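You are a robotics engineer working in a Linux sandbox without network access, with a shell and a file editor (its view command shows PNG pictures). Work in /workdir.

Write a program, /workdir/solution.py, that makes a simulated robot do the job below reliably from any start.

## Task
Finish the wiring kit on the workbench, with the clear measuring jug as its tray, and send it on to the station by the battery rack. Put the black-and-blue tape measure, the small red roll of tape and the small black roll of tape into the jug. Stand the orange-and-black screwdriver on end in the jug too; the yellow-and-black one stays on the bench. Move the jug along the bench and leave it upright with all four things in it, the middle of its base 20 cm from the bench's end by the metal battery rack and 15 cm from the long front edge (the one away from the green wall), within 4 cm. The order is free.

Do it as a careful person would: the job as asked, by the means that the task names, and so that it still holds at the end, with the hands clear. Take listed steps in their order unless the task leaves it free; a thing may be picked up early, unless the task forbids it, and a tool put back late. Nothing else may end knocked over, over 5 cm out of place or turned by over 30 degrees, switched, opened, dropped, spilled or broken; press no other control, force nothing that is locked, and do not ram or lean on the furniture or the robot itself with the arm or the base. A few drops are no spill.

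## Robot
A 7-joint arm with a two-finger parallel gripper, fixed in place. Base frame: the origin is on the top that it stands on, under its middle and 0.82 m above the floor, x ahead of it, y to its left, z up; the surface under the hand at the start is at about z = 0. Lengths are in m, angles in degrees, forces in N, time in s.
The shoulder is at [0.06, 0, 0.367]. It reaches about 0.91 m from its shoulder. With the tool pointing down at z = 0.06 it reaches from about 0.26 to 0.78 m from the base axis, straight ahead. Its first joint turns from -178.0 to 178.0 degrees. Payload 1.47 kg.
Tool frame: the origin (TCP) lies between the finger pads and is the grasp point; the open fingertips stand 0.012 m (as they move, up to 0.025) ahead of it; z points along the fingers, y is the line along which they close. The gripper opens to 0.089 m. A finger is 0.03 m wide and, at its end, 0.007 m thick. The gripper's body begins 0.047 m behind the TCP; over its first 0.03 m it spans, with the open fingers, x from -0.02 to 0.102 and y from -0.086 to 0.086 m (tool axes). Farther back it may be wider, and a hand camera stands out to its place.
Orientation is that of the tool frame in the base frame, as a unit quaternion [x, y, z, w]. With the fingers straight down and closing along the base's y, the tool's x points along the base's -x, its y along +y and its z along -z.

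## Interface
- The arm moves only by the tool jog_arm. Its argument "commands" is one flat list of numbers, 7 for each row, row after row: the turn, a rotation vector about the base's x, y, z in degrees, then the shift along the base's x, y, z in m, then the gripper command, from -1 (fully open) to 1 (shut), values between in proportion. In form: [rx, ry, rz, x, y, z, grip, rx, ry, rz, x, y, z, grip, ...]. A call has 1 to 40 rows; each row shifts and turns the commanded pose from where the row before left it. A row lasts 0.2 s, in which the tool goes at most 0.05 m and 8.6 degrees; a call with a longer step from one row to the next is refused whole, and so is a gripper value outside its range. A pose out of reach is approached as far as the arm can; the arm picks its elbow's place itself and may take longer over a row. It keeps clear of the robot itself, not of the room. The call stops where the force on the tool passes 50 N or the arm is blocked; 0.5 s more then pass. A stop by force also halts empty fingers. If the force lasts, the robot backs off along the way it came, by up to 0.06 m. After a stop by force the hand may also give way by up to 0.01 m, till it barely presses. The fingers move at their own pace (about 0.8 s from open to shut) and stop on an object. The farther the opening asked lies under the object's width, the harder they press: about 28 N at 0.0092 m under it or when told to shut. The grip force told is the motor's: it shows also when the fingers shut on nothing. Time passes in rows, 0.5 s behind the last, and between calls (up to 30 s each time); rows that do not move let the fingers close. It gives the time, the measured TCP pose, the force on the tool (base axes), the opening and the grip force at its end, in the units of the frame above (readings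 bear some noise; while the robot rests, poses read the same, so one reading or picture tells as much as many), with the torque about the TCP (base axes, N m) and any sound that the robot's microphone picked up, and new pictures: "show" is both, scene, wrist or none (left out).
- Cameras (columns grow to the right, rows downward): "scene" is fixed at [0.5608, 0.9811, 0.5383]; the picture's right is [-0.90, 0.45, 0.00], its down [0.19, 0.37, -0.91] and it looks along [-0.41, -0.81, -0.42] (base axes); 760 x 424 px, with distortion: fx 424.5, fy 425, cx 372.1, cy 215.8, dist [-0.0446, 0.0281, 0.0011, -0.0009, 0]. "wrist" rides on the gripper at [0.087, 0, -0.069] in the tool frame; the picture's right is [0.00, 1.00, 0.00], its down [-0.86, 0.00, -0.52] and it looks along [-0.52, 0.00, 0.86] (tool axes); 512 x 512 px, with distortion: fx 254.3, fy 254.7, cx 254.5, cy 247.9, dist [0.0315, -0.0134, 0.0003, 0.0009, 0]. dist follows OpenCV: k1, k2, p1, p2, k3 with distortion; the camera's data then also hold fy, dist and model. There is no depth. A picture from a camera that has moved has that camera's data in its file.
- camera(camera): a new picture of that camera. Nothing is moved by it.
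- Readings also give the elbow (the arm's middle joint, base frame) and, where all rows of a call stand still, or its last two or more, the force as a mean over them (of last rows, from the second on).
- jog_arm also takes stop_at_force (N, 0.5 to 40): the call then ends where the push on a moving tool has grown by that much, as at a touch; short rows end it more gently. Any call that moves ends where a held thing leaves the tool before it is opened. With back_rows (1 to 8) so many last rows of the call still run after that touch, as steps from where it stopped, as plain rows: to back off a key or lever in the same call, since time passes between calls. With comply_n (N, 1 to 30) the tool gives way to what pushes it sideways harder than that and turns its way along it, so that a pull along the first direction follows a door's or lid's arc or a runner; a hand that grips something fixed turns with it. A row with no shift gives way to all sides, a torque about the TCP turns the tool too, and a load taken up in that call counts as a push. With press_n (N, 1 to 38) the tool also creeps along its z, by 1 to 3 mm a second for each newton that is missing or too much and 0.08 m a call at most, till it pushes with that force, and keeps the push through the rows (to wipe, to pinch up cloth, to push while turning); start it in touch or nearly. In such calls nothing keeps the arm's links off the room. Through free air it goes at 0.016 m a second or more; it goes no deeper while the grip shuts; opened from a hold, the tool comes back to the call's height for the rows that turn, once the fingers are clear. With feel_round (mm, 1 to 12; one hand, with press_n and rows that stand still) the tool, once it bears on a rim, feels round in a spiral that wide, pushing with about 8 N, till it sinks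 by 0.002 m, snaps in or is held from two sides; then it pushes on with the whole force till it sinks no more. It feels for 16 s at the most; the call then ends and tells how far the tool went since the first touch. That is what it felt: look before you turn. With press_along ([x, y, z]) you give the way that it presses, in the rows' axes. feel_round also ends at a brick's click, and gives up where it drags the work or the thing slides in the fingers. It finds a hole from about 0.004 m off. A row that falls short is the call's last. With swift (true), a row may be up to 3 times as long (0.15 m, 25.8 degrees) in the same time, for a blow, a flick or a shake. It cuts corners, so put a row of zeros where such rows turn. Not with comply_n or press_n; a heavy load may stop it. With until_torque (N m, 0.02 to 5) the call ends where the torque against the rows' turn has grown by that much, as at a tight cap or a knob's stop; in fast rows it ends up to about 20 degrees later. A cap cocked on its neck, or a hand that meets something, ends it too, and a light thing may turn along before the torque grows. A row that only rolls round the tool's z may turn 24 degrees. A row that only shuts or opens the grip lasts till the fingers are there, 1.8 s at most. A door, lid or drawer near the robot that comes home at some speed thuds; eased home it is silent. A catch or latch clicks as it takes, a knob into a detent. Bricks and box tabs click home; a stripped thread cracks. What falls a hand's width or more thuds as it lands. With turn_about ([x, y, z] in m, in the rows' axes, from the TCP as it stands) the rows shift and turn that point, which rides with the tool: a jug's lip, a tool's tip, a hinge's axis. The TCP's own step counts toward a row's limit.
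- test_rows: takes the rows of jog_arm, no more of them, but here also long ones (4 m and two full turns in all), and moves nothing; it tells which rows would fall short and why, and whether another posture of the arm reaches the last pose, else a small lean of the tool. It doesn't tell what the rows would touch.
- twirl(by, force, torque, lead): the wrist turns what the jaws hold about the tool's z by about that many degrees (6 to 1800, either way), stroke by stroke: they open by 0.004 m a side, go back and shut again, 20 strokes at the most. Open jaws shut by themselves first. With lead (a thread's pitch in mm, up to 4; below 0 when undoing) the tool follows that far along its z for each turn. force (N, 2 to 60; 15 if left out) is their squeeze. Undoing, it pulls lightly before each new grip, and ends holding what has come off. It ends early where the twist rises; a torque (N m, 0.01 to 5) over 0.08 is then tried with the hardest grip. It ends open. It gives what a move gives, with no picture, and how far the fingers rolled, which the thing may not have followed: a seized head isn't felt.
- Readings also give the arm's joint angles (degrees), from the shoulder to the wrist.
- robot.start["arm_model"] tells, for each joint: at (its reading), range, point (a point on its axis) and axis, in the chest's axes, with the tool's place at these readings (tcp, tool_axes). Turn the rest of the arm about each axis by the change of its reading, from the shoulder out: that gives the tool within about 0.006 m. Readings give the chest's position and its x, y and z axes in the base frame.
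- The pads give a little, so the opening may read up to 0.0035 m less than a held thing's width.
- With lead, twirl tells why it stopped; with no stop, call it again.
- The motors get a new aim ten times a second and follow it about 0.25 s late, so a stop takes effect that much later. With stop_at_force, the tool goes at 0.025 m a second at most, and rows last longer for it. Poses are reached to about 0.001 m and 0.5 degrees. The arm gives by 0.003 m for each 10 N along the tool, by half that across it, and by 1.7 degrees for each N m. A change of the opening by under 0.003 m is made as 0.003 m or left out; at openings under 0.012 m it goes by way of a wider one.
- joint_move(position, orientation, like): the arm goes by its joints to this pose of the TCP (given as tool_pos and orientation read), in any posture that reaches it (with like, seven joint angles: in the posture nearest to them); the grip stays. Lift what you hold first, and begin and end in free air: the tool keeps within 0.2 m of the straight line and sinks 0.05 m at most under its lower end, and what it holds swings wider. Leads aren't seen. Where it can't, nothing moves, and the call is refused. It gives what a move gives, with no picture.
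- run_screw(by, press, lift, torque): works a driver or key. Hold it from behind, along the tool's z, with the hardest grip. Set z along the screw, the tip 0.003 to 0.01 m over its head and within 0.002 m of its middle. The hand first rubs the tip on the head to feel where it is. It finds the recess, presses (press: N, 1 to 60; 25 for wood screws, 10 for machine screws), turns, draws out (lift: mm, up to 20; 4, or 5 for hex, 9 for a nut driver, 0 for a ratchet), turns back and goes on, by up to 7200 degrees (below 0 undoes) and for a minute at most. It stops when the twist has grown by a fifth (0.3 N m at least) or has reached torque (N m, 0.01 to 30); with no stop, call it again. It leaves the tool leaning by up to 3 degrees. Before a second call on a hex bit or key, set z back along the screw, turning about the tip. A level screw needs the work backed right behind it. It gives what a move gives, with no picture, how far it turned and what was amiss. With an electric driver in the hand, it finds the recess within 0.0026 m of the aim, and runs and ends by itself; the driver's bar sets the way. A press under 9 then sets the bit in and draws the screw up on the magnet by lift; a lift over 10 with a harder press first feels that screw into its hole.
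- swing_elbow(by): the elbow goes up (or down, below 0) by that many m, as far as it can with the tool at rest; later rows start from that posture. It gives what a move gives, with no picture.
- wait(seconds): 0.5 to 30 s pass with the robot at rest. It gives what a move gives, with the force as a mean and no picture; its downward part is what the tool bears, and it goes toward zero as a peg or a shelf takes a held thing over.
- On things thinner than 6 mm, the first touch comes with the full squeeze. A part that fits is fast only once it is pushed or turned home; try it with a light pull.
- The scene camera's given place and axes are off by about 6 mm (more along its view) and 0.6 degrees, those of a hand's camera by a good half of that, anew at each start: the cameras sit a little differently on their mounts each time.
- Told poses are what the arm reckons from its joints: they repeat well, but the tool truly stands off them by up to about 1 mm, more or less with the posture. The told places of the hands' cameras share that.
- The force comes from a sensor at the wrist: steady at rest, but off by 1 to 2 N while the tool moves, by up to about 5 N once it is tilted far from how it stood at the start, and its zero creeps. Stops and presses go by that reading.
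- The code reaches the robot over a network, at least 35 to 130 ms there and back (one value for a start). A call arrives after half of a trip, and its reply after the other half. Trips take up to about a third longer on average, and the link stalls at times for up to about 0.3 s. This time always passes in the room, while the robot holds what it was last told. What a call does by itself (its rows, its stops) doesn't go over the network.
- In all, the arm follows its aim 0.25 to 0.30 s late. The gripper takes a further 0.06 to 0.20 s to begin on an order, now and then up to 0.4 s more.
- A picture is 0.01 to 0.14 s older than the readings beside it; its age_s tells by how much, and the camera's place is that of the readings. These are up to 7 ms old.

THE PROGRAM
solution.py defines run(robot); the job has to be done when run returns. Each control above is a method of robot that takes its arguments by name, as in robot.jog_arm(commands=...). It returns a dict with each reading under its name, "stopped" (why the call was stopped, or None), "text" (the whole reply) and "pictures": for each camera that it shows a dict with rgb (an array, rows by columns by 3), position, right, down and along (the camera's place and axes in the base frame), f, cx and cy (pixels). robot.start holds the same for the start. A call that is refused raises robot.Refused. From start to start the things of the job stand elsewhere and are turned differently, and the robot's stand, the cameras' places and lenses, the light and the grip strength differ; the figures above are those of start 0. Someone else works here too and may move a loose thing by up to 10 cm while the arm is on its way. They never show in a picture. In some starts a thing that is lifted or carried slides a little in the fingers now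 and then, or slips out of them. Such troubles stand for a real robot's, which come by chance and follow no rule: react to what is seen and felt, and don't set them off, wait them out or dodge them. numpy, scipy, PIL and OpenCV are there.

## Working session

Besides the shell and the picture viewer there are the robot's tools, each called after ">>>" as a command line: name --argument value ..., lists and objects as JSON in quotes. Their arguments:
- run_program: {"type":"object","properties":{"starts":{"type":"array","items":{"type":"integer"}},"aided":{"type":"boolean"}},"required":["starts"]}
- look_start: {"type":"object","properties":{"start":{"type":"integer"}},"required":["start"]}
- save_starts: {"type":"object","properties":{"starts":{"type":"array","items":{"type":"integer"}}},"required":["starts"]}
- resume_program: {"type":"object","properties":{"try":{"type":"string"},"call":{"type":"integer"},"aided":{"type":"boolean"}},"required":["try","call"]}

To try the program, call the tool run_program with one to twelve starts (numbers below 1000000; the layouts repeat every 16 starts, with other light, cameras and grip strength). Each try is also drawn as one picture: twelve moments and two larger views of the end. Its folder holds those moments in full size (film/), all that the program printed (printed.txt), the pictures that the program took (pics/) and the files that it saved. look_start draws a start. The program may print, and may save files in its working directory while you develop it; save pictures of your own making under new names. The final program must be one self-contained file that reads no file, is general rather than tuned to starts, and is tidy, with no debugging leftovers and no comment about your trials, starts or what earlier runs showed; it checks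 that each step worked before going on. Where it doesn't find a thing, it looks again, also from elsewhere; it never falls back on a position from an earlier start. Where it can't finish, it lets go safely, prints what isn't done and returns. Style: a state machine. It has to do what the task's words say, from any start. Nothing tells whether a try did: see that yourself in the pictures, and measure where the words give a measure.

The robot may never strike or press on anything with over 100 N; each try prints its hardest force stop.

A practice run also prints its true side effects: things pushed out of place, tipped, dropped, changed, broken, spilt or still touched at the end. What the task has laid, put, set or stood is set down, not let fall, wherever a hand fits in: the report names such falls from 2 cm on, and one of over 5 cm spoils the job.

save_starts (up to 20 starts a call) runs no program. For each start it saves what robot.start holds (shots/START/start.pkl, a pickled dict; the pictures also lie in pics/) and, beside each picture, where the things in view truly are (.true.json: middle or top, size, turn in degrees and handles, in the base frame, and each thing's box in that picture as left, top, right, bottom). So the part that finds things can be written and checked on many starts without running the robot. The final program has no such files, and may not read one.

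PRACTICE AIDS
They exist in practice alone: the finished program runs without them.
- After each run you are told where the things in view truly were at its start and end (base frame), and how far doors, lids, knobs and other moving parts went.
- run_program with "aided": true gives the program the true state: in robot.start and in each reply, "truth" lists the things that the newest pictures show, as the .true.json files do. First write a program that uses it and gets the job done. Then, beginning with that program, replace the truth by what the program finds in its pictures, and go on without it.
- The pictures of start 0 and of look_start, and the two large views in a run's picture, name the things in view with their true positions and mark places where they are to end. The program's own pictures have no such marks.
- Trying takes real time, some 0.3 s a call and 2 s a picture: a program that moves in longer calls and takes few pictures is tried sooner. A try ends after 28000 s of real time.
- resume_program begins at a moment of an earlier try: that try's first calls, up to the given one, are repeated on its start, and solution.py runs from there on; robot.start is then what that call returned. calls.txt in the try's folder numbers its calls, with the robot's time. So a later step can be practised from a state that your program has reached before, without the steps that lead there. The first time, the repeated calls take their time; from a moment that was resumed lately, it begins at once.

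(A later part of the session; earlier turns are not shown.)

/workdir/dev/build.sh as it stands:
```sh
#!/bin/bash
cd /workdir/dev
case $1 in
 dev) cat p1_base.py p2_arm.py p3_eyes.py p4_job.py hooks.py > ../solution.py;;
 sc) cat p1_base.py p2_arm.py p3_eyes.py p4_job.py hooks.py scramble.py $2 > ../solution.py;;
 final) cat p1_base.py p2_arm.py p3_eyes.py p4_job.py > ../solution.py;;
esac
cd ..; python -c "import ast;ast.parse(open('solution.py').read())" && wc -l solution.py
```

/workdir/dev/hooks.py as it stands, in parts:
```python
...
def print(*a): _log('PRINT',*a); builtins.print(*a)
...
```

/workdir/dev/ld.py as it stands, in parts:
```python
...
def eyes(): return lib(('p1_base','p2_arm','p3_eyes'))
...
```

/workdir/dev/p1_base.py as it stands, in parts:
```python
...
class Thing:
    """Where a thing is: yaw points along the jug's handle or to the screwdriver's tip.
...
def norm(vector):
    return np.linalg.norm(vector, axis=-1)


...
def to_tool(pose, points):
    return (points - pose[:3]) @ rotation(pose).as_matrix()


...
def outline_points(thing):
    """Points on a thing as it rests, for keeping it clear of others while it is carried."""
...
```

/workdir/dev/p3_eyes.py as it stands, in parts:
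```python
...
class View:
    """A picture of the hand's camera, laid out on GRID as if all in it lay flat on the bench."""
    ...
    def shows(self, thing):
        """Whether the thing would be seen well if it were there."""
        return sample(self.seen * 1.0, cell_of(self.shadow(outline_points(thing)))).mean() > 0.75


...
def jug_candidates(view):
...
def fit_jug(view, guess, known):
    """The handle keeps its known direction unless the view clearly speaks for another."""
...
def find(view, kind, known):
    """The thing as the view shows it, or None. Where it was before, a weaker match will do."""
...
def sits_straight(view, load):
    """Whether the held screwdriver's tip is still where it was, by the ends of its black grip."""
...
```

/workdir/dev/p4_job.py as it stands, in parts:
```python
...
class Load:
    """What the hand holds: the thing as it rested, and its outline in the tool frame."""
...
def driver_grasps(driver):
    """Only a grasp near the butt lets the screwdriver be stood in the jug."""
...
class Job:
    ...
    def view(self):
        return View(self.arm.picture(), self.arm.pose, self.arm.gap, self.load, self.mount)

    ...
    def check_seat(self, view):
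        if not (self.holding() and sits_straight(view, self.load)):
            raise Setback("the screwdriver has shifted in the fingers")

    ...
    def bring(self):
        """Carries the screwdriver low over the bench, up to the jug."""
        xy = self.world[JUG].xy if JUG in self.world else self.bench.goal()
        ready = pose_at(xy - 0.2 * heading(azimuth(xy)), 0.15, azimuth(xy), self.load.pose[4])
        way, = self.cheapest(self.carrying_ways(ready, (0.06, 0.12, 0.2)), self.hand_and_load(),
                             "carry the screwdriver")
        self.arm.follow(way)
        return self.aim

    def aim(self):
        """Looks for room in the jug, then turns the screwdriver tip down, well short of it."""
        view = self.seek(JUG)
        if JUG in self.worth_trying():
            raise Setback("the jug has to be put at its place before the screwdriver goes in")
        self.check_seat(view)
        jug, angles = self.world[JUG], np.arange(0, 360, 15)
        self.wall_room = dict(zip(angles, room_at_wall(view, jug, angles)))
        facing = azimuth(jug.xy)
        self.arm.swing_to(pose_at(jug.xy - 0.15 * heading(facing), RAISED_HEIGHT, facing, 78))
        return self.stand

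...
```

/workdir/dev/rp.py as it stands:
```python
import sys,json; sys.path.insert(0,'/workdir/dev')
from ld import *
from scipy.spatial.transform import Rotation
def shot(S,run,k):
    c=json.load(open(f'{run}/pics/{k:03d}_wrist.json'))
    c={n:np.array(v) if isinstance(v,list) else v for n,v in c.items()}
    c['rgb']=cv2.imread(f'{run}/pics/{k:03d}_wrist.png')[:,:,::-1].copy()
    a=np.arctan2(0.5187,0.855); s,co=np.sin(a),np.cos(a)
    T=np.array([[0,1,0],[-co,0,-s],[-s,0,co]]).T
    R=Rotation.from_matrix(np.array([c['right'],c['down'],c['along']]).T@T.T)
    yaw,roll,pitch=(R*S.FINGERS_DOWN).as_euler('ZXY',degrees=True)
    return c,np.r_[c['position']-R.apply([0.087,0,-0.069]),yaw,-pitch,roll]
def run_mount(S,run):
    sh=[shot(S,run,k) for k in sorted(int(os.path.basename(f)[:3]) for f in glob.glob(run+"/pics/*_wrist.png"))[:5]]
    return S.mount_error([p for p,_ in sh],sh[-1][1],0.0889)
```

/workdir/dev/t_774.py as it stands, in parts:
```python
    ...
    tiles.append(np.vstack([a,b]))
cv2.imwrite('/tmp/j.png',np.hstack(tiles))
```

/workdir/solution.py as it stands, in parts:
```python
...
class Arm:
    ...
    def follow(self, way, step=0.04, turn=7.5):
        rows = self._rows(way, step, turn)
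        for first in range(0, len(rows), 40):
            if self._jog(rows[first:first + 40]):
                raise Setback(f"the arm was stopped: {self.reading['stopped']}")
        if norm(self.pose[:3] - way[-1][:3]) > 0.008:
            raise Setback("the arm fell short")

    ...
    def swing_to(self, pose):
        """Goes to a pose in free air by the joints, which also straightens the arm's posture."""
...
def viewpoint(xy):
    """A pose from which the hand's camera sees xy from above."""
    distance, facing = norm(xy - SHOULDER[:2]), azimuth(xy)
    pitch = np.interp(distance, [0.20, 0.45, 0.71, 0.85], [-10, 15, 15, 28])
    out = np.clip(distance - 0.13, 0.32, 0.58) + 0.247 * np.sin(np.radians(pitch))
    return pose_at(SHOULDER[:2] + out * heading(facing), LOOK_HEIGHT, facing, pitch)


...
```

```bash
cd /workdir && python3 - <<'EOF'
import numpy as np,cv2,glob
D={774:((.232,.632,64),(.044,.735),[(.226,.618),(.224,.623),(.226,.62),(.241,.584)]),
1008:((.283,.629,52),(.094,.735),[(.26,.624),(.266,.633),(.263,.63),(.268,.582)]),
1025:((.277,.626,52),(.094,.735),[(.267,.606),(.267,.609),(.266,.615),(.238,.602)]),
1042:((.283,.629,62),(.094,.735),[(.277,.618),(.276,.615),(.278,.617),(.296,.586)]),
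1059:((.259,.622,150),(.094,.735),[(.27,.606),(.277,.613),(.275,.61),(.239,.607)]),
1076:((.277,.608,-37),(.094,.735),[(.269,.622),(.272,.614),(.267,.619),(.235,.595)]),
1093:((.263,.611,-152),(.094,.735),[(.276,.608),(.28,.617),(.277,.615),(.242,.606)]),
1110:((.236,.624,48),(.044,.735),[(.226,.606),(.229,.615),(.227,.605),(.192,.601)]),
1127:((.26,.562,-169),(.094,.685),[(.272,.555),(.273,.557),(.271,.561),(.241,.553)]),
1144:((.262,.57,167),(.094,.685),[(.26,.568),(.259,.565),(.261,.563),(.289,.551)]),
1161:((.265,.61,-154),(.094,.735),[(.285,.608),(.29,.61),(.288,.612),(.25,.605)]),
1178:((.286,.632,62),(.094,.735),[(.264,.619),(.27,.631),(.266,.63),(.293,.591)]),
1195:((.29,.613,-28),(.094,.735),[(.275,.622),(.275,.617),(.274,.616),(.3,.6)]),
1212:((.285,.619,6),(.094,.735),[(.268,.61),(.267,.618),(.27,.621),(.291,.584)]),
1229:((.27,.637,105),(.094,.735),[(.273,.623),(.267,.628),(.271,.627),(.292,.593)]),
1246:((.287,.578,40),(.094,.685),[(.279,.576),(.275,.571),(.275,.572),(.241,.555)]),
1263:((.264,.627,146),(.094,.735),[(.271,.615),(.274,.614),(.274,.615),(.239,.616)])}
for s,(j,sp,th) in D.items():
    ax=np.array(j[:2])-0.0145*np.array([np.cos(np.radians(j[2])),np.sin(np.radians(j[2]))])
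    print(s,'jug off goal mm',round(1000*np.linalg.norm(ax-np.array(sp)-(0.176,-0.115)),1),'things from axis',(1000*np.linalg.norm(np.array(th)-ax,axis=1)).round())
d='runs/029_start1263'
print(open(d+'/calls.txt').read().replace('jog_arm','j').replace('joint_move','M').replace('camera','C').replace('test_rows','t').replace('wait','w').replace(' s ',' ').replace('\n',' | '))
EOF
```

```text
774 jug off goal mm 5.7 things from axis [ 1.  4.  1. 38.]
1008 jug off goal mm 4.7 things from axis [15. 17. 17. 36.]
1025 jug off goal mm 5.8 things from axis [ 9.  6.  2. 33.]
1042 jug off goal mm 7.3 things from axis [ 2.  1.  2. 36.]
1059 jug off goal mm 5.5 things from axis [ 9.  6.  6. 33.]
1076 jug off goal mm 5.6 things from axis [ 6.  7.  3. 37.]
1093 jug off goal mm 6.2 things from axis [10.  4.  3. 36.]
1110 jug off goal mm 9.3 things from axis [ 7.  3.  8. 36.]
1127 jug off goal mm 6.7 things from axis [10.  8.  5. 35.]
1144 jug off goal mm 6.9 things from axis [16. 17. 16. 20.]
1161 jug off goal mm 8.8 things from axis [11. 14. 11. 30.]
1178 jug off goal mm 9.2 things from axis [15. 15. 17. 31.]
1195 jug off goal mm 7.2 things from axis [ 3.  4.  5. 30.]
1212 jug off goal mm 2.6 things from axis [ 8.  4.  4. 39.]
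1229 jug off goal mm 4.8 things from axis [ 1.  8.  5. 35.]
1246 jug off goal mm 6.0 things from axis [ 8.  2.  3. 37.]
1263 jug off goal mm 6.1 things from axis [ 6.  5.  4. 37.]
1 3.5 M | 2 3.7 C | 3 5.8 M | 4 5.9 C | 5 7.6 M | 6 7.8 C | 7 9.9 M | 8 10.0 C | 9 17.9 M | 10 18.0 C | 11 20.2 M | 12 20.3 C | 13 22.4 t | 14 26.1 j | 15 26.9 j | 16 27.2 C | 17 31.2 j | 18 31.3 C | 19 33.2 j | 20 33.7 t | 21 37.5 j | 22 37.7 C | 23 38.4 t | 24 39.5 j | 25 39.6 C | 26 43.7 j | 27 44.9 w | 28 45.0 C | 29 46.8 j | 30 48.3 j | 31 50.5 M | 32 50.6 C | 33 53.8 M | 34 53.9 C | 35 55.8 t | 36 58.1 j | 37 59.3 j | 38 59.5 C | 39 63.4 j | 40 63.5 C | 41 65.7 j | 42 66.1 t | 43 69.3 j | 44 69.4 C | 45 73.3 j | 46 74.5 w | 47 74.6 C | 48 76.0 j | 49 77.5 j | 50 78.8 M | 51 79.0 C | 52 81.8 M | 53 82.0 C | 54 83.2 t | 55 87.5 j | 56 88.9 j | 57 89.0 C | 58 89.6 t | 59 90.7 j | 60 91.5 j | 61 91.6 C | 62 95.8 j | 63 95.9 C | 64 97.6 j | 65 98.1 t | 66 102.1 j | 67 102.2 C | 68 108.1 j | 69 109.3 w | 70 109.5 C | 71 110.7 j | 72 112.2 j | 73 114.2 M | 74 114.3 C | 75 116.5 M | 76 116.6 C | 77 118.1 t | 78 120.2 j | 79 121.2 j | 80 121.3 C | 81 125.4 j | 82 126.7 j | 83 126.8 t | 84 128.1 w | 85 129.5 j | 86 130.7 w | 87 136.3 j | 88 137.5 w | 89 139.4 j | 90 140.7 j | 91 142.0 j | 92 143.2 j | 93 146.4 M | 94 146.6 C | 95 150.6 M | 96 150.7 C | 97 152.3 t | 98 155.8 j | 99 157.0 j | 100 157.2 C | 101 157.9 t | 102 158.8 j | 103 159.7 j | 104 159.8 C | 105 163.9 j | 106 165.2 j | 107 165.3 t | 108 171.5 j | 109 173.1 j | 110 175.1 M | 111 175.2 C | 112 177.1 M | 113 177.2 C | 114 180.0 M | 115 180.1 C | 116 182.7 M | 117 182.8 C | 118 185.4 M | 119 185.5 C | 120 188.2 M | 121 188.3 C | 122 191.4 M | 123 191.5 C | 124 194.0 M | 125 194.1 C | 126 196.5 M | 127 196.6 C | 128 198.7 M | 129 198.8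 C | 130 201.1 M | 131 201.2 C | 132 203.1 M | 133 203.3 C | 134 205.3 M | 135 205.4 C | 136 207.2 w | 137 207.6 t | 138 208.8 w | 139 211.8 j | 140 213.1 w | 141 216.0 j | 142 217.3 j | 143 218.7 j | 144 221.1 j | 145 222.7 M | 146 222.8 C | 147 225.0 M | 148 225.1 C | 149 227.5 M | 150 227.6 C | 151 229.9 M | 152 230.0 C | 153 232.8 M | 154 232.9 C | 155 235.6 M | 156 235.7 C | 157 238.0 M | 158 238.1 C | 159 240.7 M | 160 240.8 C | 161 245.2 M | 162 245.3 C | 163 246.9 t | 164 249.7 j | 165 250.8 j | 166 250.9 C | 167 251.8 t | 168 252.7 j | 169 253.5 j | 170 253.6 C | 171 257.9 j | 172 259.2 j | 173 259.5 t | 174 265.9 j | 175 267.4 j | 176 269.6 M | 177 269.7 C | 178 271.1 w | 179 271.5 t | 180 272.8 w | 181 276.2 j | 182 277.4 w | 183 280.5 j | 184 281.8 j | 185 283.1 j | 186 284.7 j | 187 286.3 M | 188 286.4 C | 189 287.8 t | 190 290.3 j | 191 291.4 j | 192 291.5 C | 193 295.6 j | 194 297.1 j | 195 297.2 t | 196 298.9 j | 197 300.1 j | 198 301.3 M | 199 301.4 C | 200 304.6 M | 201 304.7 t | 202 306.6 j | 203 306.7 C | 204 315.1 j | 205 315.2 C | 206 316.6 j | 207 318.1 j | 208 319.9 j | 209 322.8 M | 210 322.9 C | 
```

View /workdir/runs/029_start1263/film.png

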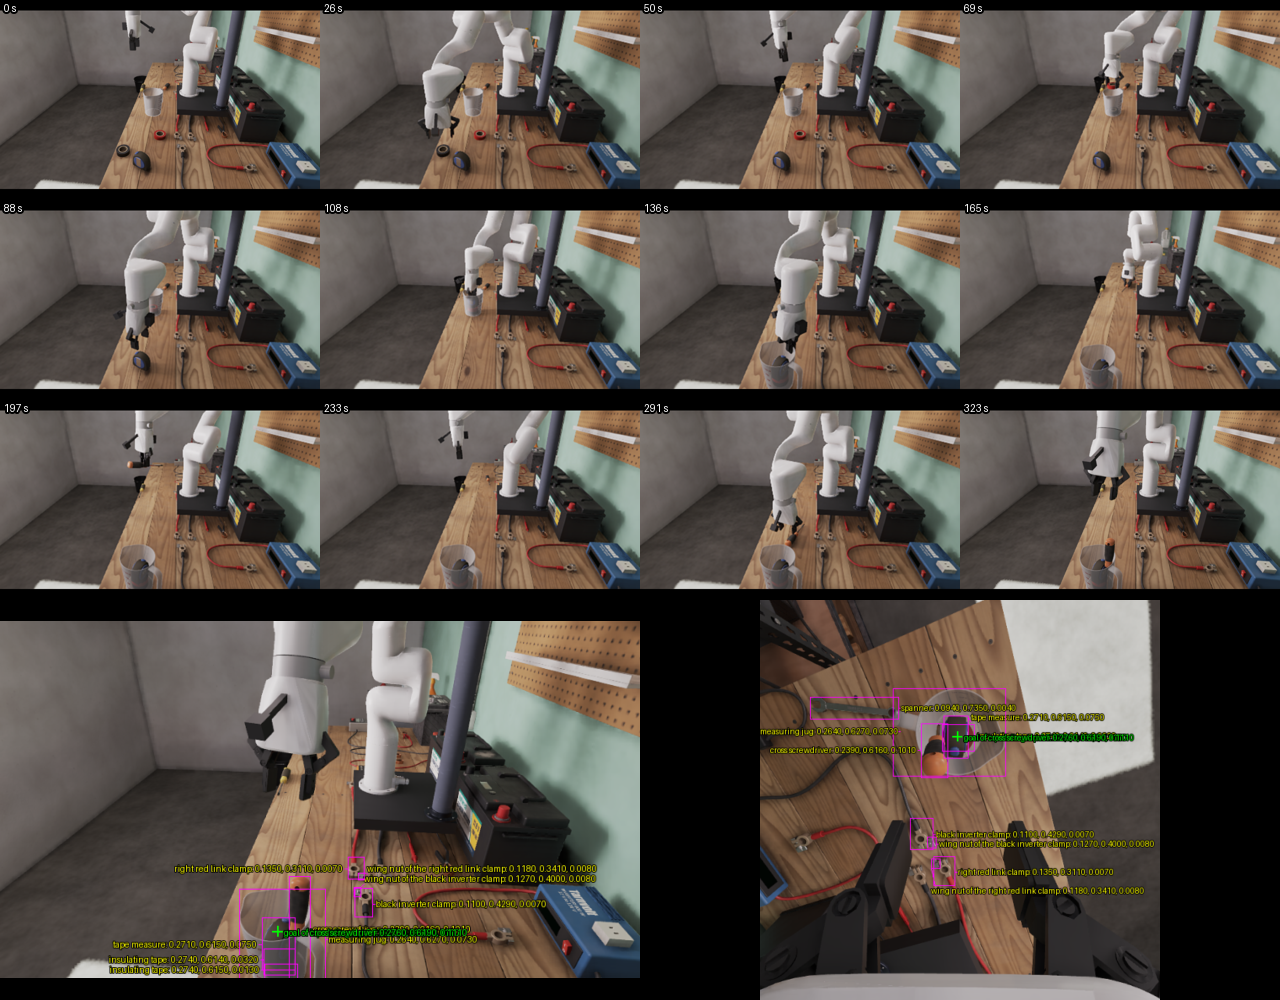

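```bash
cd /workdir/dev && cat > t_1263.py <<'EOF'
from rp import *
np.set_printoptions(precision=3,suppress=True)
S=eyes(); run='/workdir/runs/029_start1263'; m=run_mount(S,run); print(m)
cams=[int(l.split()[0]) for l in open(run+'/calls.txt') if l.split()[3]=='camera']
ks=sorted(int(os.path.basename(f)[:3]) for f in glob.glob(run+'/pics/*_wrist.png'))[1:]
true=S.Thing(S.JUG,np.array([0.276,0.619]),146.); tiles=[]
for c in (94,111,113,115,117,146,148,150,152,154,156,158,160,177,199):
    p,pose=shot(S,run,ks[cams.index(c)]); v=S.View(p,pose,0.03,None,m)
    a=S.find(v,S.JUG,true); b=S.find(v,S.JUG,None); f=S.fit_jug(v,true,true)
    print(c,ks[cams.index(c)],pose,'shows',v.shows(true),'fit',f.xy,round(f.score,2),'known',a and a.xy,'blind',b and (b.xy,round(b.score,2)),[np.round(x.xy,3).tolist() for x in S.jug_candidates(v)])
    im=cv2.resize(p['rgb'][:,:,::-1],(340,340)); cv2.putText(im,f'#{c}',(5,20),0,0.6,(0,255,255),2); tiles.append(im)
cv2.imwrite('/tmp/j.png',np.vstack([np.hstack(tiles[i:i+5]) for i in (0,5,10)]))
EOF
python3 t_1263.py
```

```text
[-0.004  0.001  0.004]
94 115 [ 0.254  0.559  0.36  70.707 15.021 -0.099] shows True fit [0.278 0.619] 0.6 known [0.278 0.619] blind (array([0.278, 0.619]), np.float64(0.6)) [[0.278, 0.618], [0.252, 0.64], [0.134, 0.552]]
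111 135 [ 0.256  0.557  0.36  70.611 15.007  0.264] shows True fit [0.271 0.618] 0.19 known None blind None [[0.302, 0.652], [0.286, 0.64], [0.086, 0.724]]
113 137 [ 0.275  0.611  0.359 70.598 15.991 -0.03 ] shows True fit [0.277 0.621] 0.18 known None blind None [[0.092, 0.62], [0.092, 0.754], [0.308, 0.698]]
115 139 [ 0.114  0.535  0.36  84.105 15.091  0.015] shows True fit [0.278 0.618] 0.53 known [0.278 0.618] blind (array([0.278, 0.618]), np.float64(0.53)) [[0.278, 0.618], [0.124, 0.622], [-0.012, 0.686]]
117 141 [ 0.255  0.556  0.36  70.587 15.237  0.092] shows True fit [0.276 0.617] 0.16 known None blind None [[0.302, 0.65], [0.284, 0.638], [0.086, 0.722]]
146 174 [  0.194  -0.413   0.36  -72.027  15.407  -0.191] shows False fit [0.276 0.619] 0.0 known None blind None [[-0.02, -0.466], [0.064, -0.63], [0.07, -0.558]]
148 176 [  0.228  -0.497   0.36  -71.358  15.03   -0.086] shows False fit [0.276 0.619] 0.0 known None blind None [[0.064, -0.634], [0.01, -0.554], [0.11, -0.696]]
150 178 [  0.263  -0.294   0.359 -55.309   8.96   -0.059] shows False fit [0.276 0.619] 0.0 known None blind None [[0.04, -0.308], [0.174, -0.388], [0.04, -0.296]]
152 180 [  0.328  -0.156   0.359 -30.408  -2.054  -0.228] shows False fit [0.279 0.597] 0.17 known None blind None [[0.032, -0.332], [0.112, -0.226], [0.092, -0.244]]
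154 183 [ 0.363  0.056  0.359 10.358 -2.528 -0.099] shows False fit [0.276 0.619] 0.0 known None blind None [[0.22, 0.278], [0.06, 0.298], [0.188, 0.226]]
156 185 [ 0.309  0.209  0.359 39.842  1.217 -0.293] shows False fit [0.276 0.619] 0.0 known None blind None [[0.112, 0.264], [0.126, 0.318], [0.06, 0.314]]
158 187 [ 0.268  0.313  0.359 55.996 13.207  0.142] shows False fit [0.279 0.617] 0.43 known [0.279 0.617] blind (array([0.28 , 0.617]), np.float64(0.57)) [[0.032, 0.394], [0.278, 0.616], [0.1, 0.328]]
160 189 [ 0.258  0.555  0.36  70.175 14.935  0.155] shows True fit [0.278 0.619] 0.61 known [0.278 0.619] blind (array([0.278, 0.619]), np.float64(0.61)) [[0.278, 0.618], [0.254, 0.638], [0.264, 0.618]]
177 208 [ 0.256  0.557  0.36  70.368 14.843  0.175] shows True fit [0.278 0.619] 0.61 known [0.278 0.619] blind (array([0.278, 0.619]), np.float64(0.6)) [[0.278, 0.618], [0.254, 0.638], [0.094, 0.554]]
199 232 [ 0.256  0.557  0.36  70.533 15.065  0.133] shows True fit [0.278 0.619] 0.6 known [0.278 0.619] blind (array([0.278, 0.619]), np.float64(0.6)) [[0.278, 0.618], [0.254, 0.64], [0.086, 0.724]]
```

View /tmp/j.png

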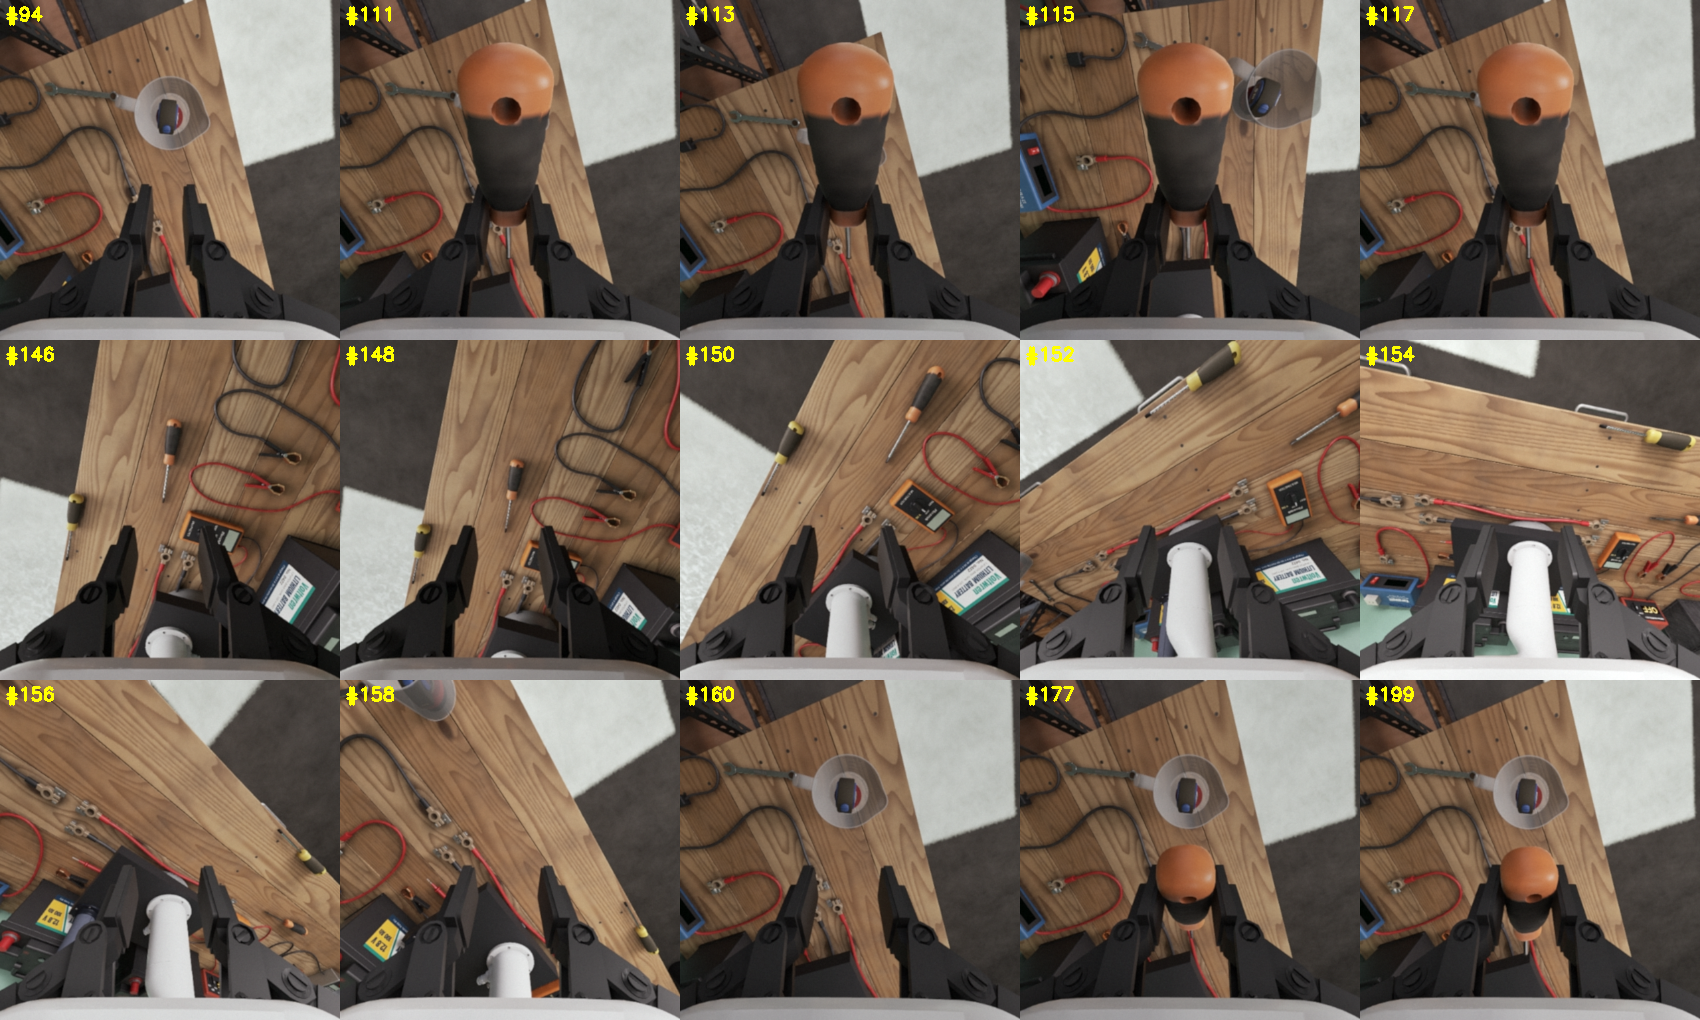

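```bash
cd /workdir/dev && grep -n "def swing_to" -A24 p2_arm.py && cat >> t_1263.py <<'EOF'
th=S.Thing(S.DRIVER,np.array([0.25,-0.25]),70.)
for cost,g in sorted(S.driver_grasps(th),key=lambda a:a[0])[:4]:
    pts=S.to_tool(g.pose,S.outline_points(th)); ld=S.Load(th,g.pose,0.03,pts); r=[]
    for c in (111,113,177,199):
        p,pose=shot(S,run,ks[cams.index(c)]); r.append(bool(S.sits_straight(S.View(p,pose,0.03,ld,m),ld)))
    print('SEAT',round(cost,2),g.pose,r)
EOF
python3 t_1263.py | grep SEAT
```

```text
59:    def swing_to(self, pose):
60-        """Goes to a pose in free air by the joints, which also straightens the arm's posture."""
61-        self.rise()
62-        try:
63-            self.reading = self.robot.joint_move(
64-                position=pose[:3].tolist(), orientation=rotation(pose).as_quat().tolist(),
65-                like=plain_posture(pose))
66-        except self.robot.Refused:
67-            self.follow(route(self.pose, pose, SAFE_HEIGHT))
68-        if self.reading["stopped"]:
69-            raise Setback(f"the arm was stopped: {self.reading['stopped']}")
70-
71-    def feel(self, goal, force):
72-        """Goes straight to goal, or to the first touch. Returns how much of the way is left."""
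73-        step = max(0.005, norm(goal[:3] - self.pose[:3]) / 38)
74-        self._jog(self._rows([goal], step, 7.5), stop_at_force=force)
75-        return norm(self.pose[:3] - goal[:3])
76-
77-    def set_gap(self, gap):
78-        self.grip = float(np.clip(1 - 2 * gap / FULL_GAP, -1, 1))
79-        self._jog([0, 0, 0, 0, 0, 0, self.grip])
80-
81-    def weight(self):
82-        """The downward force on the tool, at rest."""
83-        self.reading = self.robot.wait(seconds=0.6)Traceback (most recent call last):
  File "/workdir/dev/t_1263.py", line 14, in <module>
    for cost,g in sorted(S.driver_grasps(th),key=lambda a:a[0])[:4]:
                         ^^^^^^^^^^^^^^^
AttributeError: module 'sol' has no attribute 'driver_grasps'
```

```bash
cd /workdir/dev && sed -i "s/S=eyes();/S=lib(('p1_base','p2_arm','p3_eyes','p4_job'));/; s/^for c in (94,111,113,115,117,146,148,150,152,154,156,158,160,177,199):/for c in ():/; /imwrite/d" t_1263.py && python3 t_1263.py | grep SEAT
```

```text
SEAT 0.0 [   0.226   -0.316    0.03  -110.     -10.       0.   ] [False, False, False, True]
SEAT 0.35 [   0.227   -0.315    0.028 -110.      -3.       0.   ] [False, False, False, False]
SEAT 0.35 [   0.228   -0.31     0.03  -110.     -10.       0.   ] [False, False, False, True]
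SEAT 0.4 [   0.223   -0.324    0.03  -110.     -10.       0.   ] [False, False, False, True]
```

```bash
cd /workdir/dev && python3 - <<'EOF'
s=open('p4_job.py').read()
s=s.replace('''        """Carries the screwdriver low over the bench, up to the jug."""
''','''        """Carries the screwdriver low over the bench to the jug, and checks how it is held."""
''')
s=s.replace('''        self.arm.follow(way)
        return self.aim
''','''        self.arm.follow(way)
        self.arm.swing_to(viewpoint(xy))
        self.check_seat(self.view())
        return self.aim
''')
s=s.replace('''before the screwdriver goes in")
        self.check_seat(view)
''','''before the screwdriver goes in")
''')
open('p4_job.py','w').write(s)
EOF
./build.sh final; cd ..; diff dev/final_v5.py solution.py; awk 'length>100' solution.py | wc -l; cp solution.py dev/final_v6.py; python3 -c "print([(s,s%16) for s in range(2000,2000+17*16,17)])"
```

```text
1420 solution.py
1304c1304
<         """Carries the screwdriver low over the bench, up to the jug."""
---
>         """Carries the screwdriver low over the bench to the jug, and checks how it is held."""
1309a1310,1311
>         self.arm.swing_to(viewpoint(xy))
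>         self.check_seat(self.view())
1317d1318
<         self.check_seat(view)
0
[(2000, 0), (2017, 1), (2034, 2), (2051, 3), (2068, 4), (2085, 5), (2102, 6), (2119, 7), (2136, 8), (2153, 9), (2170, 10), (2187, 11), (2204, 12), (2221, 13), (2238, 14), (2255, 15)]
```

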